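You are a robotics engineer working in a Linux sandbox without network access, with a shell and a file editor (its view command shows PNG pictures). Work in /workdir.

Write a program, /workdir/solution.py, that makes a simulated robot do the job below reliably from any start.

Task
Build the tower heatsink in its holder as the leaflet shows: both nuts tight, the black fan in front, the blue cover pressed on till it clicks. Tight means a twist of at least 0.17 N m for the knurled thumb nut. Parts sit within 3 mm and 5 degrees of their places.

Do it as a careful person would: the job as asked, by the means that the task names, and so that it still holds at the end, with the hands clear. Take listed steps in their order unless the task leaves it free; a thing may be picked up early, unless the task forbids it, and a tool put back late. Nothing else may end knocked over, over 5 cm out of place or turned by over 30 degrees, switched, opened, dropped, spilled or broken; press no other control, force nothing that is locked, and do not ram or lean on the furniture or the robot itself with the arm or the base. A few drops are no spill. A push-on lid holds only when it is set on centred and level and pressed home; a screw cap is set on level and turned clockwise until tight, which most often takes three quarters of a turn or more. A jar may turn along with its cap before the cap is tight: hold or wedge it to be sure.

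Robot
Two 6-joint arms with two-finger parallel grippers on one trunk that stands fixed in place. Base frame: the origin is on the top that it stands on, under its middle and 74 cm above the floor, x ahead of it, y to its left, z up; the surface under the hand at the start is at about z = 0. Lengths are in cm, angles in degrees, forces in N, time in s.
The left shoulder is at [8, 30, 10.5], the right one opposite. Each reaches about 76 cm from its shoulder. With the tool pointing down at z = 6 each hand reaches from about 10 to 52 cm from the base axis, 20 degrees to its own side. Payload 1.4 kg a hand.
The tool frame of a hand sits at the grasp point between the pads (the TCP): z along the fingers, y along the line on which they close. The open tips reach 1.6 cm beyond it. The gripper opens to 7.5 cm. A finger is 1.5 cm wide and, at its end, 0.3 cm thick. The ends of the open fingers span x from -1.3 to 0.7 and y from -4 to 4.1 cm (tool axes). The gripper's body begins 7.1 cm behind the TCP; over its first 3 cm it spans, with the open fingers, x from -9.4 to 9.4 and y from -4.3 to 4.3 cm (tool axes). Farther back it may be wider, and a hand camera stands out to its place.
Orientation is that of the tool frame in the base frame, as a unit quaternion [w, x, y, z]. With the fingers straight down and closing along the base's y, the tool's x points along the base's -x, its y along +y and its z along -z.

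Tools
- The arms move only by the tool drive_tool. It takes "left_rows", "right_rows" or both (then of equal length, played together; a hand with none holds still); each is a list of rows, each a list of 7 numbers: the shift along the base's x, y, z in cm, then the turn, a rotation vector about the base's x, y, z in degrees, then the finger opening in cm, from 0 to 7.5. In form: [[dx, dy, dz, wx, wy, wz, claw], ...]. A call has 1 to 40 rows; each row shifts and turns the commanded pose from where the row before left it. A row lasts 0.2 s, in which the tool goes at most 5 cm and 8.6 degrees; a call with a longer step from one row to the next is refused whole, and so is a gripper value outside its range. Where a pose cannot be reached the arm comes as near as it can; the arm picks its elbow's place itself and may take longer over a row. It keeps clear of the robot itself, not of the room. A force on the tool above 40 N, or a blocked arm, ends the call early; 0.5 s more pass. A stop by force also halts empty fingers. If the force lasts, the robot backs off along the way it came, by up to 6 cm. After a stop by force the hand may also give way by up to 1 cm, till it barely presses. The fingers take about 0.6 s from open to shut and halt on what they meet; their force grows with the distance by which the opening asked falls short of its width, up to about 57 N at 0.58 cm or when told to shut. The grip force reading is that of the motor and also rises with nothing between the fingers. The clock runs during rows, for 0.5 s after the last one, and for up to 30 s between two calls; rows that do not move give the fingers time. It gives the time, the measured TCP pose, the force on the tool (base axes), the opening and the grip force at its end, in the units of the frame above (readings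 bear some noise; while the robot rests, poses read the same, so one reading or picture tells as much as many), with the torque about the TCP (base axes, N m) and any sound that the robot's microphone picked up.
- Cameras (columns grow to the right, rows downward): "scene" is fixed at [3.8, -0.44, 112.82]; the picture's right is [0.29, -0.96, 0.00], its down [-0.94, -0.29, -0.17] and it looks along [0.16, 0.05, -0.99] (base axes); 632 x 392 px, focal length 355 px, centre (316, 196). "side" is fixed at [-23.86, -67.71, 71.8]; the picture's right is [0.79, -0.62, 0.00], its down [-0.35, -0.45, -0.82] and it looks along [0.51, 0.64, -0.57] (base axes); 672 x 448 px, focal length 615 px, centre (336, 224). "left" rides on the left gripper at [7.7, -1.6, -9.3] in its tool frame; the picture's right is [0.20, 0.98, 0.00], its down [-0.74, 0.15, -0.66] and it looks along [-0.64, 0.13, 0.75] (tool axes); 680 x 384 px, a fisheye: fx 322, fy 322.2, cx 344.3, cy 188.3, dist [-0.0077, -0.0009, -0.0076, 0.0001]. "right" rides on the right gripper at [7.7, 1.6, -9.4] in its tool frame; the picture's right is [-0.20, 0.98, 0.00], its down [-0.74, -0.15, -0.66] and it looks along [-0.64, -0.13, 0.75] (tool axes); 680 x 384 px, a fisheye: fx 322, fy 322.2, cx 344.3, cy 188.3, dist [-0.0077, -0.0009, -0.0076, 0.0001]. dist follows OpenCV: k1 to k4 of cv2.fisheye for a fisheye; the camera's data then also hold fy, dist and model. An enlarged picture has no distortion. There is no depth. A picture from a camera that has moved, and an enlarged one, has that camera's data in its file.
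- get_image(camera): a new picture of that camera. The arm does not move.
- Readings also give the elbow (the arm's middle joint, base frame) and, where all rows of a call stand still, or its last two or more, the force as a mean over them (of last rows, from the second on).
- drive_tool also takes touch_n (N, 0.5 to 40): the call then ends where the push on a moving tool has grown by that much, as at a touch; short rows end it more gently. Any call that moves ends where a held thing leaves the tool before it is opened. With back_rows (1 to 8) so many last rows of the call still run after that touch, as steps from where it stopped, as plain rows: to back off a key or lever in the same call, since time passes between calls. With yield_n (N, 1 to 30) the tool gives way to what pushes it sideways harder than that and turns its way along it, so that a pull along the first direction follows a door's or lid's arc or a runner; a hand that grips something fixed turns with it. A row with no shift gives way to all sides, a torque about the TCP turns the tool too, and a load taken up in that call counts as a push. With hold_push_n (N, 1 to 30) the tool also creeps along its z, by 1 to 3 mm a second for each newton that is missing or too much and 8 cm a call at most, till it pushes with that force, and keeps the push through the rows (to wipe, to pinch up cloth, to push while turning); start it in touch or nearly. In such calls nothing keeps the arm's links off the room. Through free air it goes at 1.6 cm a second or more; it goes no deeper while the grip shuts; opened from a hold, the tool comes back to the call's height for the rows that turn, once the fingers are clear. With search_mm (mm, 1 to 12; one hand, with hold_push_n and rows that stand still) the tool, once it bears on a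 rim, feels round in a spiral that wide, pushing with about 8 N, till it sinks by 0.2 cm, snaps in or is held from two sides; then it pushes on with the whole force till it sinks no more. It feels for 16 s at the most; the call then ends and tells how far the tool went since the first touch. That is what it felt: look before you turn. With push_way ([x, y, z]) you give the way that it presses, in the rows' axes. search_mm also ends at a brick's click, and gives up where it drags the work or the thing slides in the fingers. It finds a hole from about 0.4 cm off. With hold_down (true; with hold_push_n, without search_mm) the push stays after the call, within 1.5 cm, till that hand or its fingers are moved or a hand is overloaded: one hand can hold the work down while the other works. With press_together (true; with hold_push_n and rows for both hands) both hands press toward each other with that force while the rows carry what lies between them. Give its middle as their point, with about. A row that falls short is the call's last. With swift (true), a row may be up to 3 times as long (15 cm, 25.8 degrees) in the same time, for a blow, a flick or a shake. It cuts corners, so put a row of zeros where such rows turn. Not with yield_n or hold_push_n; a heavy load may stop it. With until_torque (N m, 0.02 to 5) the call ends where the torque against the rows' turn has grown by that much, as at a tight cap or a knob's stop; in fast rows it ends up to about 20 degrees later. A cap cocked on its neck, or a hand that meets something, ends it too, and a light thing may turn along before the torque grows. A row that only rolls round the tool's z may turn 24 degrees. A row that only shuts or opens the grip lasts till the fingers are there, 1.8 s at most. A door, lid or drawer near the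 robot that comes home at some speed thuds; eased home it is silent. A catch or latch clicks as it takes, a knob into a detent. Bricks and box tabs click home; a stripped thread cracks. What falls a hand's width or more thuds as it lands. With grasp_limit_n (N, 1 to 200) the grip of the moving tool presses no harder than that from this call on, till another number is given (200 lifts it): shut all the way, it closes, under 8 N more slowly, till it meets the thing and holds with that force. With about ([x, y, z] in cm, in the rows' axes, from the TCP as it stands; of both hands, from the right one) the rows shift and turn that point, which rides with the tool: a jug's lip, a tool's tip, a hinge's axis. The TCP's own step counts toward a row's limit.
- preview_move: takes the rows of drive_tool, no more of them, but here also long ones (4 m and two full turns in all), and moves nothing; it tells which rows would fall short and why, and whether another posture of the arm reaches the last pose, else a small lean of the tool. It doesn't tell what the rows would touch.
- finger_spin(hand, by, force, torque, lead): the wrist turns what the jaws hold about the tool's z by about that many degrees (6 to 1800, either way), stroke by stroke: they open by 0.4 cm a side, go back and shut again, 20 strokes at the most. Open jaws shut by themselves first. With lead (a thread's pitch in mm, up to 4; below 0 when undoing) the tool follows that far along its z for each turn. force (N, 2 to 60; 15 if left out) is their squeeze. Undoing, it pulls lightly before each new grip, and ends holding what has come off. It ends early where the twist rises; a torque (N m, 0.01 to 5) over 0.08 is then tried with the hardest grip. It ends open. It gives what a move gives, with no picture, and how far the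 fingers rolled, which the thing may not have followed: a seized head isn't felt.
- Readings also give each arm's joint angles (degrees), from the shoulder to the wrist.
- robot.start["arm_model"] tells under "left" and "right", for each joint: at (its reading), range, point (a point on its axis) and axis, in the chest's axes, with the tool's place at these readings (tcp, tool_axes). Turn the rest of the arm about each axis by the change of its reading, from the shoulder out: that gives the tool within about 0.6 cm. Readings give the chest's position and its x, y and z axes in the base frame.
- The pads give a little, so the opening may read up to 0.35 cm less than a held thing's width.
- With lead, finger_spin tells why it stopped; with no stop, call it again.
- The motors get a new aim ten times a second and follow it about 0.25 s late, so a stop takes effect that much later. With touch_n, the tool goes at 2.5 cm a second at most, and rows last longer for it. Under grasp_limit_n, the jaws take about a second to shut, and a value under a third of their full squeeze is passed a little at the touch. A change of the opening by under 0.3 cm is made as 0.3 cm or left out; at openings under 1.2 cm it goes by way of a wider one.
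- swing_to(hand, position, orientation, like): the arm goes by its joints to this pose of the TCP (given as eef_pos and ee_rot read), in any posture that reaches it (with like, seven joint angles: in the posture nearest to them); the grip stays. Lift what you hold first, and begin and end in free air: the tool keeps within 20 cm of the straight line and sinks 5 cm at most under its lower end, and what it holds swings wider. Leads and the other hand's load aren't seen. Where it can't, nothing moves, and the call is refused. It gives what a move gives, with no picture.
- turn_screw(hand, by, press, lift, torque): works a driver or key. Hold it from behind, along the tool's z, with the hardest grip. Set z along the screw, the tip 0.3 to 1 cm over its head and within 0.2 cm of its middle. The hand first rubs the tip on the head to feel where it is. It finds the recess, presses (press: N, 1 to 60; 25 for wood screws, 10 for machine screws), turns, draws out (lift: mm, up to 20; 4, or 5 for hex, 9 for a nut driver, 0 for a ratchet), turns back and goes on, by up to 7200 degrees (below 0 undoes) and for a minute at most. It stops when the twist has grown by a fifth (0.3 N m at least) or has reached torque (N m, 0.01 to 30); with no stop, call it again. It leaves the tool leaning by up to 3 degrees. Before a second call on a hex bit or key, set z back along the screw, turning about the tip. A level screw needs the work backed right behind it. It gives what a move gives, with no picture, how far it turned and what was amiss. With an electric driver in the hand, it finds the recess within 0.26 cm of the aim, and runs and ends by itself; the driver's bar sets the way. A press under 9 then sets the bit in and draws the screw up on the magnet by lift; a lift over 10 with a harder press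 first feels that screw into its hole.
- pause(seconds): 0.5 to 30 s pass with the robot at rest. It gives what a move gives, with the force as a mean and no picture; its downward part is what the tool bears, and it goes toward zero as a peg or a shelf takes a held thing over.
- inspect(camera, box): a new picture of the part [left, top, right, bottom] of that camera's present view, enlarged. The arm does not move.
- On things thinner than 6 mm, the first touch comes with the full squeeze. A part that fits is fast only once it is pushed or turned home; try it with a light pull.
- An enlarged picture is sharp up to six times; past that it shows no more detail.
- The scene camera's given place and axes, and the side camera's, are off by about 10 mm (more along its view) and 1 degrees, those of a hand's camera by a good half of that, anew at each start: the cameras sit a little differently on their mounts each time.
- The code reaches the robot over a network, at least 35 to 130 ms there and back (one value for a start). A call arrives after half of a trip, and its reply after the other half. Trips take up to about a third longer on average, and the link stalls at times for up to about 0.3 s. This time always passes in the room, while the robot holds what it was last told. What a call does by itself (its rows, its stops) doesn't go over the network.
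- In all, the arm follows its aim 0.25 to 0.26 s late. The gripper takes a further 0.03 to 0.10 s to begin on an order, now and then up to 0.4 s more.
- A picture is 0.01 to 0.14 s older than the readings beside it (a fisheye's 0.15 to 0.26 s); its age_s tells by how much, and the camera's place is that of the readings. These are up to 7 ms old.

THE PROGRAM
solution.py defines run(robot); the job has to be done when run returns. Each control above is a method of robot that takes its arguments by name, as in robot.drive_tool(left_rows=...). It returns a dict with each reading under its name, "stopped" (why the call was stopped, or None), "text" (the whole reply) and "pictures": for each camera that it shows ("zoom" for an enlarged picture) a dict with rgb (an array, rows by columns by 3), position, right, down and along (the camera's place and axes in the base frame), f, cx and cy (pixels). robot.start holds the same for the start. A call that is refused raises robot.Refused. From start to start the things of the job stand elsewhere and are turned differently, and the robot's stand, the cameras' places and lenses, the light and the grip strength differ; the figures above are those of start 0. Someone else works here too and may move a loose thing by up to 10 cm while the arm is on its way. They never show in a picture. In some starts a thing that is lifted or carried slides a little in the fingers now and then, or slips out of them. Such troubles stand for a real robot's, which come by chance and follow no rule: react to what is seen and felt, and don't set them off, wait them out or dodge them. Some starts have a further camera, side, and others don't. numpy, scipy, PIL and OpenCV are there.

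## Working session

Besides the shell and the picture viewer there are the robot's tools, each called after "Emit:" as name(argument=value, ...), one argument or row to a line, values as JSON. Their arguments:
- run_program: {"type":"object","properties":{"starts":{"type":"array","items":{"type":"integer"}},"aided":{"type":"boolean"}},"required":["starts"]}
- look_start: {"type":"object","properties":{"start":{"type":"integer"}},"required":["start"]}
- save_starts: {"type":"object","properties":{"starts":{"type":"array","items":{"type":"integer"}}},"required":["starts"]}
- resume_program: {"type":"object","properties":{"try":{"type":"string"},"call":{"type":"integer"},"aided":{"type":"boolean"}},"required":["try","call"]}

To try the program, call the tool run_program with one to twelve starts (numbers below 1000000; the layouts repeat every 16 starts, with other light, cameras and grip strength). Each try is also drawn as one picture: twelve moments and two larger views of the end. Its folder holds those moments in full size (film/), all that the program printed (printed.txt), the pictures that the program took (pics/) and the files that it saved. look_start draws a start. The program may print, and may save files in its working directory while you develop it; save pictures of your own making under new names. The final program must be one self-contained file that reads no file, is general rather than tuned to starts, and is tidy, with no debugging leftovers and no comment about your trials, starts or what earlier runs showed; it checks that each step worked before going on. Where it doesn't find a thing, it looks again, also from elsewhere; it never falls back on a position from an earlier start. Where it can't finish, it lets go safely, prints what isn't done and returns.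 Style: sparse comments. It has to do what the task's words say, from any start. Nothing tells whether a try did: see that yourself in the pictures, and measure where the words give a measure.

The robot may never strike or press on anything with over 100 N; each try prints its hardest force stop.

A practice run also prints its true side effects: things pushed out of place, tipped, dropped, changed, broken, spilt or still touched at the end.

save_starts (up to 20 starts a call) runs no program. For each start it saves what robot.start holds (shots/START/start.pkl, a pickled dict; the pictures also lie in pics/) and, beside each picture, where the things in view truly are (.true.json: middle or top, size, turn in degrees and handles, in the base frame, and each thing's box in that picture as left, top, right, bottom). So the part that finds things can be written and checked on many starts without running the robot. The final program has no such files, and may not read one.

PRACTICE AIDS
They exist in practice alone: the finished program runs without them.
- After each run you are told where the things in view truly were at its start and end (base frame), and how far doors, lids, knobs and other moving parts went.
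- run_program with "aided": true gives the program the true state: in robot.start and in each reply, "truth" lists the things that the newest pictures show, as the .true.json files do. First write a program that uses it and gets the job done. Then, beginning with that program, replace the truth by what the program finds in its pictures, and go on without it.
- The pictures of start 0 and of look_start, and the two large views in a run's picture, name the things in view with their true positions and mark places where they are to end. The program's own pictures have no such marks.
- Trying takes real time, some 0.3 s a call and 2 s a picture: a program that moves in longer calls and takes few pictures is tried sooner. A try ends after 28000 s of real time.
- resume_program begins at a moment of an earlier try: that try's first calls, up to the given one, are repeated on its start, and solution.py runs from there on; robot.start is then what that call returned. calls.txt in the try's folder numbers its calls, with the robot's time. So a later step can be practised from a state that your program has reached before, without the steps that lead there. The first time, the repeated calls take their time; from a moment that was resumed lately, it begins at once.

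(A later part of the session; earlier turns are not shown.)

```bash
cd /workdir && cat src/i_hands.py
```

```text
# ---------------------------------------------------------------- taking and setting down

FIRM, SLID = (0.12, 0.07, 0.12, 0.6, 0.8, 0.7), (0.3, 0.12, 0.3, 2, 5, 2)
# How far a part may move in its place.
PLAY = {"base": (0.04, 0.04, 0.01, 0.1, 0.1, 0.6), "pipe": (0.03, 0.03, 0.02, 0.5, 0.8, 0.4),
        "bar": (0.06, 0.06, 0.02, 0.3, 0.2, 0.8), "nut": (0.06, 0.06, 0.05, 1, 1, 1),
        "pack": (0.08, 0.08, 0.04, 0.3, 0.3, 0.7), "black fan": (0.1, 0.1, 0.05, 0.5, 0.5, 1),
        "white fan": (0.1, 0.1, 0.05, 0.5, 0.5, 1), "cover": (0.1, 0.1, 0.1, 1, 1, 1)}


class Grasp:
    """Where the finger tips go in a part's frame, how wide the part is there, and how the fingers come to it."""

    def __init__(self, tips, yaw, pitch, width, opening, come, merit=1.0):
        T = tool_at((0, 0, 0), yaw, pitch)
        corners = carry(T, [(FINGER[0, k], 0, TIP) for k in (1, 2)])
        self.T = pose(tips - np.r_[corners[:, :2].mean(0), corners[:, 2].min()]) @ T
        self.before = pose(come) @ self.T
        self.width, self.opening, self.merit = width, opening, merit
        self.yaw, self.pitch = yaw, pitch  # dev
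        self.span, self.shut, self.sort = (0, 0), self, (yaw, pitch // 20)

    def moved(self, T):
        other = copy.copy(self)
        other.T, other.before = T @ self.T, T @ self.before
        return other

    def askew(self, angle):
        """This grasp with the hand turned against the part, which comes into line as the fingers shut."""
        other = self.moved(swivelled(np.eye(4), self.T[:3, 3], angle * Z))
        other.opening, other.merit = min(self.opening + 0.05 * abs(angle), OPEN), self.merit * (0.7 - 0.01 * abs(angle))
        return other


def leaning(tips, yaw, pitches, width, opening, come, merit=1.0):
    """Grasps that differ in pitch; the first is the best."""
    return [Grasp(tips, yaw, pitch, width, opening, come, merit - 0.005 * abs(pitch - pitches[0])) for pitch in pitches]


def any_lean(tips, yaw, width, opening, height, merit=1.0):
    return leaning(tips, yaw, (20, *range(-20, 20, 5), *range(25, 51, 5)), width, opening, height * Z, merit)


def shifted(tips, way, *details):
    """Grasps at the middle of two faces, and less good ones to both sides of it."""
    return [g for k in (0, -1, 1) for g in any_lean(np.add(tips, k * way), *details, 1 - 0.3 * abs(k))]


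CARRYING = {
    "base": shifted((0, 0, 0.2), 1.5 * X, 0, 3.58, 5.4, 2.5) + any_lean((0, 0, 0.5), 90, 5.2, 5.9, 3.4, 0.8),
    "bar": shifted((0, 0, 0.2), 3 * X, 0, 2.8, 4.6, 2.6) + any_lean((0, 0, 0.95), 90, 4.4, 6, 2, 0.7),
    "nut": any_lean((0, 0, 0.35), 0, 2 * NUT_R, 3.8, 2.2),
    "pack": shifted((0, 0, 0.3), 2 * Y, 90, 5.2, 7, 2.7),
    "cover": shifted((0, 0, 0.2), 1.8 * Y, 90, 4.8, 6.6, 2.3),
}
CARRYING["black fan"] = CARRYING["white fan"] = [
    g for yaw in (90, -90) for g in shifted((-0.6, 0, 5.6), 1.8 * Y, yaw, 2.51, 4.4, 3.5)]
MAKESHIFT = {name: [g.askew(side * angle) for g in grasps for side in SIDES for angle in (10, 20, 30, 40)
                    if g.width / np.cos(np.radians(angle)) + 3 * np.tan(np.radians(angle)) < 7.2]
             for name, grasps in CARRYING.items() if name != "nut"}
# The base is too heavy to come into line, but its studs can be taken from any side.
MAKESHIFT["base"] = [g for yaw in range(0, 360, 15)
                     for g in leaning((-STUD_X, 0, 1.5), yaw, (30, 45, 15, 0, -15), 0.49, 2.4, 2.4 * Z, 0.7)]


def when_lying(turn, tips, yaw, width, opening, pitches=range(-40, 51, 5)):
    """Grasps from above for a part that lies turned; the tips' place is given in the part's frame."""
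    grasps = [Grasp((0, 0, 0), yaw + back, pitch, width, opening, Z).moved(pose(tips, np.negative(turn)))
              for back in (0, 180) for pitch in pitches]
    for grasp in grasps:
        grasp.before, grasp.shut = grasp.T @ pose(-2.5 * Z), grasp
    return grasps


def from_below(grasp, slant):
    """A grasp for a fan on its rails: one finger slides under its edge at a slant, the other one comes down on it."""
    under = grasp.T[:3, 3] + TIP * grasp.T[:3, 2] + grasp.opening / 2 * X
    other = grasp.moved(pose((1.3 - under[0]) * X) @ swivelled(np.eye(4), under, slant * np.cross(grasp.T[:3, 2], X)))
    other.before, other.merit = pose(-3 * grasp.T[:3, 2]) @ other.T, 1.2 - 0.01 * slant
    return other


FAN_ENDS = [g for turn, z in (((0, 0, 0), 6.7), (ON_HEAD, 1.3))
            for g in when_lying(turn, (-0.55, 0, z), 90, 2.51, 4.4, range(-30, 31, 15))]
RIGHTING = {
    "base": when_lying(ON_SIDE, (0.75, 0.3, 0.55), 0, 1.1, 2.6, (-15, 0, 15)),
    "pipe": when_lying(ON_BACK, (PIPE_R, 0, 4), 0, 2 * (LEG_Y + PIPE_R), OPEN)
    + [g for side in SIDES for g in when_lying(ON_BACK, (PIPE_R, side * LEG_Y, 5), 0, 2 * PIPE_R, 2.6)],
    "bar": when_lying(ON_SIDE, (0, -0.2, 0.9), 0, 1.8, 3.4) + when_lying(ON_HEAD, (3.3, 0, 1.2), 0, 2.8, 4.6),
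    "nut": when_lying(ON_SIDE, (0, -0.3, 0.62), 0, NUT_H, 2.8, (0,))
    + when_lying(ON_HEAD, (0, 0, 1.05), 0, 2 * NUT_R, 3.8),
    "pack": when_lying(ON_SIDE, (0, 2.2, 1), 90, 5.2, 7) + when_lying(ON_BACK, (-1, 0, 1), 90, PACK_H, 3.6),
    "cover": when_lying(ON_SIDE, (0, 1.8, 0.7), 90, 4.8, 6.6) + when_lying(ON_BACK, (-0.8, 0, 0.7), 90, 1.4, 3)
    + when_lying(ON_HEAD, (0, 2.4, 1.15), 90, 4.8, 6.6),
}
RIGHTING["black fan"] = RIGHTING["white fan"] = [
    *(g for side in SIDES for g in when_lying(ON_FRONT, (0.9, side * 4.19, 5.5), 0, 0.58, 2)),
    *(g for side in SIDES for g in when_lying((90 * side, 0, 0), (0, 3 * side, 4), 90, 3.61, 5.4, range(-30, 31, 15))),
    *FAN_ENDS, *(from_below(g, slant) for g in FAN_ENDS for slant in (20, 30))]
LIFT = {name: 5 if name == "pipe" else 3.5 for name in PLAY}
HANDY = (24, -2, 0)
AFTER = {}  # dev


def headroom(T, opening):
    """How high the lowest point of a hand is at each of these poses."""
    balls = hand_balls(round(opening, 1), 0)
    return (carry(T, balls[:, :3])[..., 2] - balls[:, 3]).min(-1)


def releases(body, rest, grasp):
    """Poses in which a part can be let go so that it comes to this rest, each with its pose after that."""
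    found = []
    for T in rest.rest @ turns_of(body):
        lean, corners = unit((T @ grasp.T)[:3, 2] * [1, 1, 0]), carry(T, body.shape.corners)
        balance = np.degrees(np.arctan2((corners @ lean).max(), corners[:, 2].max() / 2))
        for angle in np.arange(0, np.clip(balance - 20, 1, 41), 5):
            tilted = pose(turn=angle * np.cross(Z, lean)) @ T
            part, hand = carry(tilted, body.shape.corners)[:, 2].min(), headroom(tilted @ grasp.T, grasp.opening) + 0.05
            if hand - 0.01 * angle > part - 0.03 * angle:
                found.append((angle, raised(tilted, -min(part, hand - 0.01 * angle)), T))
    found.sort(key=lambda f: f[0])
    second = [f for f in found[1:] if f[0] == found[0][0] + 10 * (found[0][0] > 0)]
    return [f[1:] for f in found[:1] + second[:1]]


class Hands(Bench):
    def from_stand(self, arm, q, opening):
        P, radii = arm.balls(q, opening)
        return self.stand.gaps(P[:, :-2], radii[:-2]).min(1)

    def allowed(self, arm, grasp, place):
        q = arm.solve([place @ grasp.T, place @ grasp.before])[0]
        return all(arm.allows(posture, grasp.opening) for posture in q[self.from_stand(arm, q, grasp.opening) < 1.3])

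    def freedom(self, arm, body, places, grasps):
        """For each place of a body and each grasp: above 0 where the arm can come to it and lift it."""
        T, before = (np.reshape([[place @ getattr(g, key) for g in grasps] for place in places], (-1, 4, 4))
                     for key in ("T", "before"))
        q, free = np.zeros((len(T), 6)), np.zeros(len(T))
        openings = np.tile([g.opening for g in grasps], len(places))
        for opening in set(openings):
            ok = openings == opening
            free[ok] = headroom(T[ok], opening) > -0.1
            for poses in (T, before, raised(T, LIFT[body.name])):
                ok &= free > 0
                if ok.any():
                    q[ok], room = arm.solve(poses[ok], None if poses is T else q[ok])
                    free[ok] = np.minimum(free[ok], (room - ROOM) / 12)
                ok &= free > 0
                if ok.any():
                    clear = arm.clearance(q[ok], opening, [body, self.top, self.stand], other=False) - 0.25
                    near, wrist = self.from_stand(arm, q[ok], opening), arm.model(q[ok])[2][:, 3:, 2].min(1)
                    near = np.maximum(near - 0.25, 0.05 * (near + 2.4))
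                    free[ok] = np.min([free[ok], clear, near, (wrist - 7) / 3], 0)
        return np.maximum(free.reshape(len(places), -1), 0) * [g.merit for g in grasps]

    def options(self, arm, body, grasps):
        """Ways to take a body where it stands, as (freedom, arm, grasp, pose of the body); the best first."""
        places = [body.T @ turn for turn in turns_of(body)]
        free = self.freedom(arm, body, places, grasps) * [0.6 ** body.tried.count((arm, g.sort)) for g in grasps]
        eyes = np.array([(place @ g.before @ arm.mount)[:3, 3] for place in places for g in grasps])
        for b in [b for b in self.around(body, 40) if b.name != "pipe"]:
            hidden = b.shape.hides(carry(inv(b.T), body.middle() + 0.5 * Z), carry(inv(b.T), eyes))
            free[hidden.reshape(free.shape)] *= 0.1
        return sorted(((free[i, k], arm, grasps[k], places[i]) for i, k in np.argwhere(free)), key=lambda o: -o[0])

    def spots(self, body, rest, away):
        """Free places on the table that lie at least so far away from the holder, the handier ones first."""
        P = lattice((14, 44), (-42, 30), 0.3, 23)
        P = P[(norm(P - self.holder.T[:3, 3]) > away) & (norm((P - body.middle())[:, :2]) > 2.5)]
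        size = norm(carry(rest, body.shape.frame)[:, :2]).max()
        room = np.min([b.shape.distance(carry(inv(b.T), P), 12) for b in self.obstacles()
                       if b not in (body, self.top)], 0) - size
        order = np.argsort(norm(P - HANDY) - 4 * np.minimum(room, 4))
        return P[order][room[order] > 1.2] * [1, 1, 0]

    def best_spot(self, body, carrier, grasp, release, rest, arm, grasps, away):
        """Where a carrier can best leave a body for the arm to take it, with the merit of that place."""
        best, turns = (0, None), turns_of(body)[::3 if body.name == "nut" else 1]
        spots = self.spots(body, rest, away)[:96]
        for k in range(0, len(spots), 8):
            places = np.array([flat(*p, yaw) for p in spots[k:k + 8] for yaw in range(0, 360, 30)])
            free = self.freedom(carrier, body, places @ release, [grasp])[:, 0] / grasp.merit
            places, free = places[free > 0], free[free > 0]
            if len(places):
                then = np.max([self.freedom(arm, body, places @ rest @ turn, grasps).max(1) for turn in turns], 0)
                merit = np.minimum(then, free + 0.2) + free / (20 + k / 8)
                best = next(((merit[i], places[i]) for i in np.argsort(-merit)[:6]
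                             if merit[i] > best[0] and self.allowed(carrier, grasp, places[i] @ release)), best)
            if best[0] > 0.6:
                break
        return best

    def relay(self, body, arm, grasps, away=0):
        """Tries to move a body to where the arm can take it, or to a handier place or rest; tells if there is a way."""
        rests, upright = RESTS[body.name], body.kind is KINDS[body.name]
        choice = CARRYING.get(body.name, grasps) if upright else RIGHTING[body.name]
        ways = [o for a in self.arms for o in self.options(a, body, choice)]
        if upright and max([o[0] for o in ways], default=0) < 0.3:
            ways += [o for a in self.arms for o in self.options(a, body, MAKESHIFT.get(body.name, choice))]
        least = 0 if upright or body.tried.count(False) > 2 or body.name == "pipe" else 0.1
        ways = sorted((o for o in ways if o[0] > least), key=lambda o: -o[0])
        for k, rest in enumerate(rests[:1 if upright else rests.index(body.kind) + 1]):
            onward = [g for g in RIGHTING[body.name] if any(releases(body, r, g.shut) for r in rests[:k])]
            tried, plans = set(), []
            for free, carrier, grasp, place in ways:
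                if len(tried) >= 5 or (carrier, grasp.sort) in tried or not self.allowed(carrier, grasp, place):
                    continue
                for release, T in releases(body, rest, grasp.shut):
                    tried.add((carrier, grasp.sort))
                    taker = (carrier, onward) if onward else (arm, grasps)
                    merit, spot = self.best_spot(body, carrier, grasp.shut, release, T, *taker, away)
                    if merit * free > least:
                        plans.append((merit * free, carrier, grasp, place, spot @ release, spot @ T))
                if plans and max(p[0] for p in plans) > 0.4 * free:
                    break
            if plans:
                merit, carrier, grasp, place, release, T = max(plans, key=lambda p: p[0])
                note('relay', body.name, carrier.side, merit, k, release[:3, 3], turn_of(release), grasp is grasp.shut, grasp.yaw, grasp.pitch)
                if self.pick(carrier, body, grasp, place):
                    body.kind, body.home = rest, (release, T)
                    self.set_down(carrier)
                    if not upright:
                        self.examine(body)
                return True
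        return False

    def shove(self, body):
        """Pushes a part that no hand can take to a better place; a push beside its middle also turns it."""
        balls, middle, others, plans = hand_balls(0, 0), body.middle(), self.around(body, 50), []
        grasps = CARRYING[body.name] if body.kind is KINDS[body.name] else RIGHTING[body.name]
        for heading, aside in itertools.product(range(0, 360, 30), (0, -1, 1)):
            frame = flat(*middle[:2], 0, heading)
            width = carry(inv(frame) @ body.T, body.shape.corners)[:, 1].max()
            line = lattice((-9, 0), 0.6 * aside * width, middle[2], 46)
            touching = line[body.gaps(carry(frame, line)[None], np.full(len(line), 0.5))[0] < 0]
            slides = [flat(far * (1 - 0.27 * abs(aside)), 0, 0, -5 * far * aside) for far in (3, 6)]
            moved = [Body(body.shape, frame @ slide @ inv(frame) @ body.T) for slide in slides]
            if not len(touching) or any(overlap(Body(a.shape, raised(a.T, 0.3)), b) for a in moved for b in others):
                continue
            pushes = [Grasp(touching[0] - (1.2, 0, 0.3), yaw, pitch, 0, 0, 3 * Z)
                      for yaw in range(0, 360, 30) for pitch in (0, 15, 30, 45)]
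            T, end = frame @ [g.T for g in pushes], moved[-1].middle()
            apart = body.gaps(carry(T, balls[:, :3]), balls[:, 3]).min(1) > 0.3
            stages = [frame @ pose(far * X) for far in (0, 3.5, 7.2)]
            free, arm = max(((apart * self.freedom(a, body, stages, pushes).min(0), a) for a in self.arms),
                            key=lambda way: way[0].max())
            if free.any():
                room = min([b.shape.distance(carry(inv(b.T), [end]), 10)[0] for b in others], default=10)
                then = max(self.freedom(a, body, [moved[-1].T], grasps).max() for a in self.arms)
                merit = min(free.max(), 0.3) + 2 * min(then, 0.6) + 0.05 * room - 0.04 * norm(end - HANDY)
                plans.append((merit, arm, T[free.argmax()], stages[-1] @ inv(frame)))
                AFTER[merit] = moved[-1].T  # dev
        if plans:
            _, arm, T, shift = max(plans, key=lambda plan: plan[0])
            note('TROUBLE shove', _, arm.side, T[:3, 3], T[:3, 2], carry(AFTER[_], 4 * Z), turn_of(AFTER[_]), AFTER[_] if 'SHIFT' in globals() else '')
            self.park(arm.other)
            arm.jaws(0)
            arm.go(T, 0.3)
            arm.line(shift @ T, 0.5, touch_n=12)
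            arm.line(raised(shift @ T, LIFT[body.name]))
            self.park(arm)
            arm.jaws(OPEN)

    def new_home(self, arm):
        """Chooses another place for the held body, by how it sits in the fingers now."""
        body, grasp = arm.held, arm.grasp.moved(inv(arm.grip) @ inv(arm.grasp.T))
        body.T = body.home[1]
        release, T = flat(*-body.T[:2, 3]) @ body.home
        merit, spot = self.best_spot(body, arm, grasp, release, T, arm, [grasp], 0)
        if merit:
            body.home = spot @ release, spot @ T

    def set_down(self, arm):
        """Lets the held body go at the first pose of its home, from which it comes to rest at the second."""
        release, T = arm.held.home
        level = np.allclose(release, T, atol=0.01)
        try:
            arm.go(raised(release, 2.5) @ inv(arm.grip), 0.3)
            self.lower(arm, release, beyond=1.0 * level, within=0.8)
        except Trouble as trouble:
            if not isinstance(trouble, Dropped) and arm.held.name != "pipe":
                self.new_home(arm)
            raise
        body = self.let_go(arm)
        self.add(body.name, body).expect(nudge(T, gap(body.T, release) * [1, 1, 0, 0, 0, 1]), SEEN_FROM_AFAR)
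        if level:
            self.study(arm, body)

    def fetch(self, body, arm, grasps):
        for _ in range(16):
            ways = self.options(arm, body, grasps) if body.kind is KINDS[body.name] or body.name == "pipe" else []
            way = next((way for way in ways if self.allowed(*way[1:])), None)
            if way and (len(body.tried) % 4 < 2 or body.name == "pipe"):
                if self.pick(arm, body, *way[2:]):
                    return
            elif not self.relay(body, arm, grasps):
                body.tried.append(bool(way))
                stuck = body.tried.count(False)
                note('TROUBLE no hand can take', body.name, bool(way))
                if stuck > 6:
                    break
                if not way:
                    if stuck < 6 and body.name != "pipe":
                        self.shove(body)
                    self.find_again(body, elsewhere=stuck == 6)
        raise Lost(f"the {body.name} can't be taken")

    def back_off(self, arm, T):
        """A pose behind T from which the camera has a wider view of what the hand would hold at T."""
        back = -(T @ arm.mount)[:3, 2]
        poses = np.array([pose(a * back + b * Z) @ T for a, b in ((7, 3), (5, 4), (3, 5), (2, 3), (0, 3), (0, 0))])
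        q, room = arm.solve(poses)
        return poses[np.minimum(np.minimum(arm.clearance(q), room - ROOM), 2).argmax()]

    def pick(self, arm, body, grasp, place):
        """Tells whether the body hangs in the fingers."""
        body.expect(place, body.doubt)
        body.tried.append((arm, grasp.sort))
        self.park(arm.other)
        if arm.claw != grasp.opening and arm.clearance(arm.q, grasp.opening)[0] > 1:
            arm.jaws(grasp.opening)
        arm.go(self.back_off(arm, place @ grasp.before), 1)
        arm.jaws(grasp.opening)
        for step in range(4):
            place = body.T
            if step:
                arm.go(place @ grasp.before, 0.2)
            if not self.study(arm, body):
                if step:
                    arm.go(self.back_off(arm, place @ grasp.before), 1)
                if not (step and self.study(arm, body)):
                    self.find_again(body)
                return False
            if self.freedom(arm, body, [body.T], [grasp]).max() == 0:
                return False
            if step and norm(gap(body.T, place)[:3]) < 0.5:
                break
        if not self.take(arm, body, grasp):
            return False
        self.things.remove(body)
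        body.home = body.T, body.T
        arm.line(raised(body.T @ grasp.T, LIFT[body.name]), 0.8)
        self.check_grip(arm, arm.look())
        if body.kind is RESTS[body.name][0] and grasp is grasp.shut and norm(gap(arm.grip, inv(grasp.T))[:3]) > 0.6:
            self.set_down(arm)
        return arm.held is body

    def take(self, arm, body, grasp):
        T = body.T @ grasp.T
        arm.settle(body.T @ grasp.before, 0.15)
        arm.line(T, 0.5, touch_n=12)
        arm.settle(T, 0.2, 2)
        note('grasp miss', gap(T, arm.T))
        arm.jaws(0)
        note('width', arm.opening, grasp.width)
        if not max(grasp.width - 0.6, 0.2) < arm.opening < grasp.width + (0.25 if grasp is grasp.shut else 1.6):
            arm.jaws(grasp.opening)
            arm.line(body.T @ grasp.before)
            return False
        arm.held, arm.grasp, arm.grip = body, grasp.shut, inv(grasp.shut.T) @ grasp.T @ inv(arm.T) @ body.T
        arm.grip[1, 3] = inv(grasp.shut.T)[1, 3]
        arm.first_grip = arm.grip
        return True

    def check_grip(self, arm, views):
        """Measures how the held body sits in the fingers."""
        body, camera, others = arm.held, views[0].camera, self.around(arm.held)
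        tool = camera.T @ inv(arm.mount)
        doubt, camera.doubt = camera.doubt, None
        body.expect(tool @ arm.first_grip, spread(FIRM, tool) * (4 if body.name == "pipe" else 1))
        fit(views, [body], 0.2, others)
        firm, arm.grip = agreement(views, body, others), inv(tool) @ body.T
        body.expect(raised(tool @ arm.first_grip, -0.3), spread(SLID, tool) + spread((0, 0, 0.7, 0, 0, 0)))
        slid = fit_widely(views, body, body, others)
        note('grip', body.name, firm, gap(arm.grip, arm.first_grip), slid, gap(inv(tool) @ body.T, arm.first_grip))
        if slid > max(firm + 0.08, 0.3):
            note('SLID')
            arm.grip = arm.first_grip = inv(tool) @ body.T
        camera.doubt, body.T = doubt, tool @ arm.grip
        snap('grip', views, [body], others)
        for view in views:
            view.screens = [*view.screens[:1], (body.shape, inv(camera.T) @ body.T)]

    def sight(self, arm, focus):
        views = arm.look()
        arm.zoom(views, focus)
        self.check_grip(arm, views)
        self.fix(arm, views)

    def bring_watcher(self, arm, target):
        found = [self.viewpoints(arm.other, target, far, range(-45, 46, 15), range(0, 61, 10)) for far in (21, 25)]
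        T, q = (np.concatenate(part) for part in zip(*found))
        if not len(q):
            raise Trouble(f"the {arm.other.side} camera finds no place to watch from")
        aim = (T @ arm.other.mount)[:, :3, 2]
        best = norm(aim - unit([0.6, -1, -0.35])).argmin()
        note('watchers', len(q), aim[best])
        arm.other.jaws(OPEN)
        arm.other.swing(q[best])

    def watch(self, arm, focus):
        """Measures with the other hand's camera where the held body is."""
        views, body = arm.other.look(), arm.held
        arm.other.zoom(views, focus)
        camera = views[0].camera
        for view in views:
            view.screens = [*view.screens, (make_fingers(round(arm.opening, 1)), inv(camera.T) @ arm.T)]
        body.expect(arm.load, spread((0.25, 0.25, 0.25, 1, 1, 1)))
        self.things.append(body)
        self.fix(arm.other, views)
        self.things.remove(body)
        doubt, camera.doubt = camera.doubt, None
        fit_widely(views[1:], body, body, self.built)
        camera.doubt = doubt
        fit(views, [*self.built, body], 0.1, self.things)
        note('watch', agreement(views, body, self.built), gap(body.T, body.prior), np.sqrt(np.diag(body.rest)))
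        snap('watch', views, [*self.built, body])
        arm.grip = inv(arm.T) @ body.T

    def align(self, arm, goal, height, focus, within=0.1):
        """Brings the held body over its goal, by sight; goal gives a pose by the newest measures."""
        for _ in range(3):
            arm.settle(raised(goal(), height) @ inv(arm.grip), within, 3)
            self.sight(arm, focus)
            miss = gap(raised(goal(), height), arm.load)
            note('align', miss, truly(self, arm.held))
            if max(norm(miss[:2]), norm(miss[3:]) / 8) < within + 0.15:
                break

    def feed(self, arm, goal, mouth, focus):
        """Feels the held body past the rim that it meets at the height mouth over its goal."""
        for _ in range(4):
            self.align(arm, goal, mouth + 0.5, focus)
            T, shift = goal(), np.array([0, 0, mouth - 0.5])
            arm.alight(raised(T, mouth + 0.2), 0.08)
            for k in range(9):
                arm.line(pose(shift) @ T @ inv(arm.grip), 0.15)
                miss = gap(arm.load, T)
                note('feed', shift, miss - [0, 0, mouth, 0, 0, 0], arm.force)
                if miss[2] < mouth - 0.22:
                    return
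                shift[:2] = np.clip(shift[:2] + 0.07 * spiral(k) - miss[:2], -0.6, 0.6)
            arm.line(raised(T, mouth + 0.5) @ inv(arm.grip), 0.3)
        raise Trouble(f"the {arm.held.name} doesn't go in")

    def lower(self, arm, T, force=8, beyond=0.4, within=0.3):
        """Lowers the held body till it bears on its place."""
        aim = T
        for k in range(9):
            arm.line(raised(aim, -beyond) @ inv(arm.grip), 0.3, touch_n=force + k)
            miss = gap(arm.load, T)
            note('lower', miss, arm.force)
            if miss[2] < within + 0.2 * max(k - 4, 0):
                return
            aim = pose((*spiral(k) * 0.11, 0)) @ T
            arm.line(raised(aim, miss[2] + 0.3) @ inv(arm.grip), 0.3)
            self.check_grip(arm, arm.look())
            arm.settle(raised(aim, gap(arm.load, T)[2]) @ inv(arm.grip), 0.07, 2)
        raise Trouble(f"the {arm.held.name} sticks on its way down")

    def let_go(self, arm):
        body, grasp = arm.held, arm.grasp
        body.expect(arm.load)
        arm.held = None
        arm.jaws(grasp.opening)
        arm.line(body.T @ grasp.before @ inv(grasp.T) @ inv(body.T) @ arm.T, 0.8)
        return body

    def seated(self, arm, body, T):
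        """Looks whether a part that was let go in the holder is in its place; else it is left as it was seen."""
        views = arm.look()
        body.expect(T, spread((0.2, 0.2, 0.3, 2, 2, 2)))
        arm.zoom(views, body.corners())
        fit(views, [*self.built, body], 0.3, self.things)
        near, close = agreement(views, body, self.built), body.T
        views[0].camera.doubt = None
        body.expect(raised(T, 0.4), spread((0.35, 0.35, 0.7, 5, 5, 4)))
        body.score = fit_widely(views, body, body, self.built)
        if body.score < near + 0.06:
            body.score, body.T = near, close
        miss = gap(body.T, T)
        note('seated', body.name, near, body.score, miss, truly(self, body))
        snap('seated', views, [*self.built, body])
        least = 0.45 if body.name == "pipe" else 0.33
        return body.score > least and norm(miss[:2]) < 0.36 and abs(miss[2]) < 0.27 and norm(miss[3:]) < 5
```

```bash
cd /workdir && cat src/j_steps.py
```

```text
# ---------------------------------------------------------------- the steps of the leaflet

BAR_Z, NUT_Z, THREAD_START, STUD_TOP, PIPE_TOP, LEAD = 2.2, 3.0, 3.45, PLATE + STUD_H, PLATE + 0.5 + PIPE_H, 0.08
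PACKS_TOP, COVER_H, SNUG, TIGHT = COMB_TOP + 4 * PACK_H, 1.4, 0.14, 0.27
PIPE_PLACES, HOVER = (PITCH, 0, -PITCH), PIPE_TOP + 1.1
BUILDING = {
    "base": leaning((0, 0, 0.5), -90, (25, 20), 5.2, 5.9, 3.4 * Z),
    "pipe": leaning((0.6, 0, 5), 0, (45, 40, 50), 2 * (LEG_Y + PIPE_R), OPEN, -3 * X)
    + [Grasp((PIPE_R - 0.54 * np.cos(np.radians(pitch)), 0, 6), 0, pitch, 2 * (LEG_Y + PIPE_R), OPEN, -3 * X, 0.3)
       for pitch in (50, 55, 60)],
    "bar": leaning((3.9, 0, 0.2), 0, (0,), 2.8, 4.6, 2.6 * Z),
    "pack": leaning((0, -0.8, 0.9), 90, (25, 30, 35), 5.2, 7, 2.2 * Z),
    "black fan": leaning((-0.6, 0.7, 6.5), 90, (45, 40, 50, 55), 2.51, 4.4, 3.5 * Z),
    "white fan": leaning((-0.6, -0.7, 6.5), -90, (50, 40, 45, 55), 2.51, 4.4, 3.5 * Z),
    "cover": leaning((0, 0.4, 0.35), 90, (30, 35, 25), 4.8, 6.6, 2.2 * Z),
}


class Job(Hands):
    def place(self, x, z, yaw=0.0):
        return self.holder.T @ flat(x, 0, z, yaw)

    def region(self, x, y, z):
        return carry(self.holder.T, lattice(x, y, z, 2))

    def over(self, name, x, z, yaw=0.0):
        """A place that is reckoned from where a built part was last seen."""
        T = [b for b in self.built[1:] if b.name == name][-1].T
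        return flat(*T[:2, 3], 0, yaw_of(T)) @ flat(x, 0, z, yaw)

    def on_pipes(self, z):
        """The middle of the pipes' tips, at a height."""
        tips = np.array([carry(b.T, (0, 0, PIPE_H)) - x * self.holder.T[:3, 0]
                         for b, x in zip([b for b in self.built[1:] if b.name == "pipe"], PIPE_PLACES)])
        return flat(*(tips.min(0) + tips.max(0))[:2] / 2, z, yaw_of(self.holder.T))

    def next_one(self, name):
        if not self.named(name):
            return self.find(name)
        if name == "pipe":
            return min(self.named(name), key=lambda b: b.T[0, 3])
        return min(self.named(name), key=lambda b: norm(b.T[:2, 3] - self.holder.T[:2, 3]))

    def make_room(self, arm, tools):
        """Moves fans away that stand where the hand has to work."""
        balls = arm.balls(arm.solve(tools)[0], 5.0)
        for fan in self.named("black fan") + self.named("white fan"):
            for _ in range(3):
                if fan.gaps(*balls).min() < 0.8:
                    self.relay(fan, self.right, BUILDING[fan.name], away=22)

    def install(self, name, arm, insert, seat, height, grasps=None):
        """Fetches a part and has insert bring it down to its seat from that height, as often as it takes."""
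        grasps, body, reason = grasps or BUILDING[name], self.next_one(name), "it doesn't sit in its place"
        rooms = [arm.solve([raised(seat, z) @ g.T for z in (0, height)])[1].min() for g in grasps]
        grasps = [g for g, room in zip(grasps, rooms) if room >= min(max(rooms), 7) or name == "nut"]
        for _ in range(8):
            try:
                for hand in self.arms:
                    if hand.held and (hand is not arm or hand.grasp not in grasps):
                        self.set_down(hand)
                if body in self.things:
                    if seat[2, 3] < COMB_TOP:
                        self.make_room(arm, [seat @ flat(0, 0, z, yaw) @ g.T for g in grasps for z in (0, height)
                                             for yaw in np.linspace(*g.span, 6)])
                    self.fetch(body, arm, grasps)
                    keep(self, 'held%d' % len(self.built))
                if arm.held:
                    insert(arm, seat)
                    self.let_go(arm)
                if self.confirm(arm, body, seat):
                    body.expect(seat, spread(PLAY[name]))
                    self.built.append(body)
                    return
            except Trouble as trouble:
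                note('TROUBLE', trouble)
                reason = trouble
                if isinstance(trouble, Dropped):
                    self.after_slip(seat)
                elif arm.held:
                    self.check_grip(arm, arm.look())
        raise Lost(reason)

    def after_slip(self, seat):
        (arm,) = [a for a in self.arms if a.held]
        body = self.let_go(arm)
        note('slipped at', body.T[:3, 3])
        if not self.in_line(body.T, seat, 1.5):
            self.add(body.name, body)
            if body.name == "pipe" and self.in_line(body.T, body.home[1]):
                body.expect(body.home[1], SEEN_FROM_AFAR)
            else:
                self.find_again(body)

    def confirm(self, arm, body, seat):
        """Tells whether a part that was let go is in its seat; if not, it is taken or looked for again."""
        if "fan" in body.name and self.seated(arm.other, body, seat):
            return True
        turn = flat(0, 0, 0, np.mean(arm.grasp.span))
        for again in (False, True):
            if again:
                arm.go(self.back_off(arm, seat @ turn @ arm.grasp.before), 1)
            if self.seated(arm, body, seat):
                return True
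        unseen = body.score < 0.35
        if unseen:
            body.expect(seat)
        if body.name == "nut":
            body.expect(flat(*body.T[:3, 3], yaw_of(seat)) @ turn)
        arm.go(body.T @ arm.grasp.before)
        if not self.take(arm, body, arm.grasp):
            self.find_again(self.add(body.name, body))
        elif unseen and body.name != "nut":
            self.lower(arm, seat)
            self.let_go(arm)
            return True
        return False

    @staticmethod
    def in_line(A, B, within=2):
        return norm(A[:2, 3] - B[:2, 3]) < within

    def hover(self, arm, T):
        if self.in_line(arm.load, T) and arm.load[2, 3] < T[2, 3] + 1:
            arm.line(T @ inv(arm.grip), 0.4)
        else:
            arm.go(T @ inv(arm.grip), 0.3)

    def put(self, arm, goal, mouth, focus):
        self.hover(arm, raised(goal(), mouth + 1.1))
        self.feed(arm, goal, mouth, focus)

    def set_base(self, arm, T):
        focus = self.region((-6, 6), (-3, 3), (1, 4))
        self.hover(arm, raised(T, 5.2))
        self.align(arm, lambda: T, 5.2, focus, 0.2)
        self.feed(arm, lambda: T, 0.42, focus)
        self.lower(arm, T)

    def set_pipe(self, arm, T):
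        mouth = COMB_TOP - PLATE - 0.8
        (q,), (room,) = arm.solve(raised(T, mouth + 1.1) @ inv(arm.grip))
        if room > 0 and not self.in_line(arm.load, T):
            # A pipe may slide far down in the fingers on its way.
            near = arm.way_out(q)
            arm.go(arm.model(near)[0][0], 0.2)
            self.check_grip(arm, arm.look())
        self.put(arm, lambda: T, mouth, self.region((-2, 2), (-4, 4), (2, 9)))
        self.lower(arm, T)

    def set_bar(self, arm, T):
        if not self.in_line(arm.load, T) or arm.load[2, 3] > PIPE_TOP:
            # The wrist can't hold the bar level above the pipes, so its front end leads.
            for lean in range(17, 30, 3):
                top = T @ pose((3.9, 0, 12.6 + 0.16 * lean), (0, -lean, 0)) @ pose((-3.9, 0, 0))
                if arm.solve(top @ inv(arm.grip))[1][0] > 6:
                    break
            self.hover(arm, top)
            self.align(arm, lambda: top, 0, self.region((-5.5, 5.5), (-3, 3), (12, 15)), 0.2)
        arm.line(raised(T, 4) @ inv(arm.grip), touch_n=12)
        self.feed(arm, lambda: self.over("base", 0, BAR_Z), STUD_TOP - BAR_Z, self.region((-5.5, 5.5), (-2, 2), (2, 5)))
        self.lower(arm, T)

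    def stroke_span(self, arm, stud, grasp):
        """The longest span of yaws through which the hand can turn a nut on a stud."""
        yaws, free = np.arange(-60, 190, 2.0), True
        for z in (0, 1.8):
            q, room = arm.solve([stud @ flat(0, 0, z, yaw) @ grasp.T for yaw in yaws])
            spare = [b for b in self.built + self.things if b.name in ("base", "bar", "black fan", "white fan")]
            free &= (room > 1.5) & (arm.clearance(q, 3.0, spare, other=False) > 0.25)
        runs = np.flatnonzero(np.diff(np.r_[0, free, 0])).reshape(-1, 2) - [0, 1]
        return max(yaws[runs], key=np.ptp, default=np.zeros(2))

    def install_nut(self, x, pitches):
        grasps, stud = leaning((0, 0, 0.38), 0, pitches, 2 * NUT_R, 3.4, 2.2 * Z), self.place(x, NUT_Z)
        for grasp in grasps:
            grasp.span = self.stroke_span(self.right, stud, grasp)
        note('spans', *[g.span for g in grasps])
        widest = max(np.ptp(g.span) for g in grasps)
        if widest < 16:
            raise Lost("the hand has no room to turn the nut")
        self.install("nut", self.right, self.set_nut, stud, 1.2, [g for g in grasps if np.ptp(g.span) > 0.8 * widest])

    def set_nut(self, arm, T):
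        x, (low, high) = (inv(self.holder.T) @ T)[0, 3], arm.grasp.span
        turned, slides, rows, idle = 0, 0, int((high - low) / 7.5) + 1, [0.05]

        def start():
            return self.over("bar", x, THREAD_START, high - 4)

        def stroke(yaws):
            z = max(THREAD_START - LEAD * turned / 360, NUT_Z)
            return arm.solve([self.over("bar", x, z, yaw) @ inv(arm.grip) for yaw in yaws], arm.q)[0]

        def yaw_now():
            return wrap(yaw_of(inv(self.holder.T) @ arm.load) - high) + high

        def new_grip():
            back = stroke(np.linspace(yaw_now(), high, rows + 1)[1:])
            arm.follow(np.vstack([arm.aim, back]), [3.0] * (rows + 1))
            arm.aim = arm.aim + 0.25 * (arm.q - arm.aim)
            return back[[-1, -1]], [3.0, 0.0]

        if not self.in_line(arm.load, T, 0.6) or arm.load[2, 3] > THREAD_START + 0.15:
            self.put(arm, start, STUD_TOP - THREAD_START, self.region((x - 1.5, x + 1.5), (-1.5, 1.5), (3, 5.5)))
            arm.line(raised(start(), -0.1) @ inv(arm.grip), 0.15)
        snug = arm.follow(stroke(np.linspace(yaw_now(), low, 2 * rows + 1)[1:]), until_torque=SNUG)
        arm.grip = arm.first_grip = inv(arm.grasp.T)
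        while turned < 3600:
            q, claws = new_grip()
            if snug:
                arm.follow(q, claws)
                peak = 0
                for yaw in np.arange(high - 3, low - 1, -3):
                    arm.follow(stroke([yaw]))
                    peak = max(peak, arm.torque[2] - np.median(idle))
                    note('tighten', turned, yaw, yaw_now(), arm.torque, np.median(idle), arm.opening, truly(self, arm.held)[:40])
                    if peak > TIGHT and turned > 1500:
                        return
                # At the limit of their grip the fingers slide round the nut.
                snug, slides = peak > SNUG, slides + 1 if peak > 0.7 * TIGHT else 0
                if slides >= 3:
                    return
            else:
                q = np.vstack([q, stroke(np.linspace(high, low, rows + 1)[1:])])
                snug = arm.follow(q, claws + [0.0] * rows, until_torque=SNUG) or arm.torque[2] > np.median(idle) + SNUG
                idle += [] if snug else [arm.torque[2]]
                note('stroke', turned, yaw_now(), arm.torque, arm.force, arm.opening, truly(self, arm.held)[:40])
            turned += high - low
        if arm.line(raised(arm.T, 2), 0.3, touch_n=8):
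            self.let_go(arm)
            raise Lost("the nut doesn't get tight")
        nut = arm.held
        self.set_down(arm)
        self.examine(nut)
        raise Trouble("the nut doesn't catch on its thread")

    def set_pack(self, arm, T):
        focus = self.region((-3, 3), (-4.2, 4.2), (11, 16.5))
        self.put(arm, lambda: self.on_pipes(T[2, 3]), PIPE_TOP - T[2, 3], focus)
        self.lower(arm, T)

    def set_fan(self, arm, T):
        side = np.sign((inv(self.holder.T) @ T)[0, 3])
        focus = self.region((side, side * 5.2), (-4.5, 4.5), (11, 21))

        def at(out, y, z, tilt=0.0):
            T = self.over("pack", 0, PACKS_TOP) @ pose((side * (FAN_X + out), y, z), (-tilt, 0, 0))
            return T @ flat(0, 0, 0, 90 + 90 * side)

        def move(*where, pace=0.15):
            arm.line(at(*where) @ inv(arm.grip), pace)
            note('hook', gap(arm.load, at(0, 0, 0)), arm.force, arm.torque)
            return gap(arm.load, at(0, 0, 0))

        def hook():
            """One rail dips beside the packs and slides along them into its groove; then the other one follows."""
            move(0.25, 0.25, 1.1, 4, pace=0.4)
            self.watch(arm, focus)
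            arm.alight(at(0.25, 0.25, 0.6, 4))
            move(0.25, 0.25, -0.08, 4)
            for out in np.arange(0.1, -0.55, -0.1):
                if move(out, -0.48, -0.15, 4)[1] < -0.24:
                    break
            return move(0.7 * out, -0.42, -0.7, 3)[2] < -0.48

        aside = np.zeros(3)
        if not (self.in_line(arm.load, T, 0.7) and arm.load[2, 3] < PACKS_TOP - 1):
            self.hover(arm, at(0, 0, 1.8))
            self.check_grip(arm, arm.look())
            self.bring_watcher(arm, self.place(side * 2, 15)[:3, 3])
            if not any(hook() for _ in range(4)):
                raise Trouble(f"the {arm.held.name} doesn't go into its grooves")
            aside = side * 0.12 * X + 0.6 * gap(arm.load, at(0, 0, 0))[1] * Y
            arm.line(pose(aside) @ at(0, 0, -1.5) @ inv(arm.grip), 0.2)
        self.lower(arm, pose(aside) @ at(0, 0, -6.35), beyond=0, within=0.17)

    def set_cover(self, arm, T):
        focus, arm.snapped = self.region((-3, 3), (-4.2, 4.2), (11, 16)), False
        self.put(arm, lambda: self.on_pipes(PACKS_TOP), PIPE_TOP - PACKS_TOP, focus)
        arm.line(self.on_pipes(T[2, 3]) @ inv(arm.grip), 0.15)

    def press_cover(self):
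        arm = self.right
        T = self.on_pipes(PACKS_TOP) @ Grasp((0, 0, COVER_H), 45, 18, 0, 0, Z).T
        arm.go(raised(T, 3), 0.5)
        arm.jaws(0)
        for _ in range(3):
            arm.settle(raised(T, 0.7))
            for depth in np.arange(-0.3, 4, 0.3):
                if arm.line(raised(T, -depth), 0.15) or arm.snapped:
                    break
                note('press', depth, gap(arm.T, T), arm.force)
            arm.line(raised(T, 3), 0.5)
            if arm.snapped:
                return
        raise Lost("the cover doesn't click")

    def prepare(self):
        self.stand_back()
        self.survey()
        note([(b.name, b.T[:2, 3], round(yaw_of(b.T))) for b in self.things + self.built])
        for arm in self.arms:
            self.park(arm.other)
            self.calibrate(arm)
        for name in LOOSE:
            while len(self.named(name)) < KINDS[name].count:
                self.find(name)

    def steps(self):
        left, right, place = self.left, self.right, self.place
        yield "finding the parts", self.prepare
        yield "the base", lambda: self.install("base", left, self.set_base, place(0, PLATE), 5.2)
        for x in PIPE_PLACES:
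            yield "the pipes", lambda x=x: self.install("pipe", left, self.set_pipe, place(x, PLATE + 0.5), 4.3)
        yield "the clamp bar", lambda: self.install("bar", right, self.set_bar, place(0, BAR_Z), 4)
        yield "the front nut", lambda: self.install_nut(-STUD_X, (-30, -25, -20))
        yield "the back nut", lambda: self.install_nut(STUD_X, (0, -3, -6, 3, 6))
        for z in np.arange(COMB_TOP, PACKS_TOP - 1, PACK_H):
            yield "the fin packs", lambda z=z: self.install("pack", right, self.set_pack, place(0, z), HOVER - z)
        yield "the white fan", lambda: self.install("white fan", right, self.set_fan, place(FAN_X, COMB_TOP, 180), 9.8)
        yield "the black fan", lambda: self.install("black fan", right, self.set_fan, place(-FAN_X, COMB_TOP), 9.8)
        yield "the cover", lambda: self.install("cover", right, self.set_cover, place(0, PACKS_TOP + 0.15), 2)
        yield "pressing the cover on", self.press_cover

    def clear_away(self, arm):
        """Frees a hand and takes it away from the work."""
        for k in range(5):
            try:
                if arm.held and k < 3 and not self.in_line(arm.load, self.holder.T, 6):
                    self.set_down(arm)
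                elif arm.held:
                    if k < 4:
                        arm.line(raised(arm.T, -carry(arm.load, arm.held.shape.corners)[:, 2].min()), 0.3, touch_n=6)
                    self.let_go(arm)
                self.park(arm)
                return
            except Dropped:
                arm.held = None
            except (Trouble, self.robot.Refused):
                arm.aim = arm.q
        print(f"The {arm.side} hand may not be clear of the work.")

    def build(self):
        steps = list(self.steps())
        for k, (_, step) in enumerate(steps):
            if k < getattr(self, 'first', 0): continue  # dev
            try:
                step()
            except (Lost, Trouble, self.robot.Refused) as reason:
                print(f"Stopped: {reason}. Not done:", ", ".join(dict.fromkeys(name for name, _ in steps[k:])))
                note('GAVE UP', reason)
                break
            self.first = k + 1  # dev
            keep(self, 'step%02d' % k)
        else:
            print("The heatsink is built.")
        for arm in self.arms[::-1]:
            self.clear_away(arm)


def run(robot):
    SPY[0] = robot = Spy(robot)  # dev
    Job(robot).build()
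```

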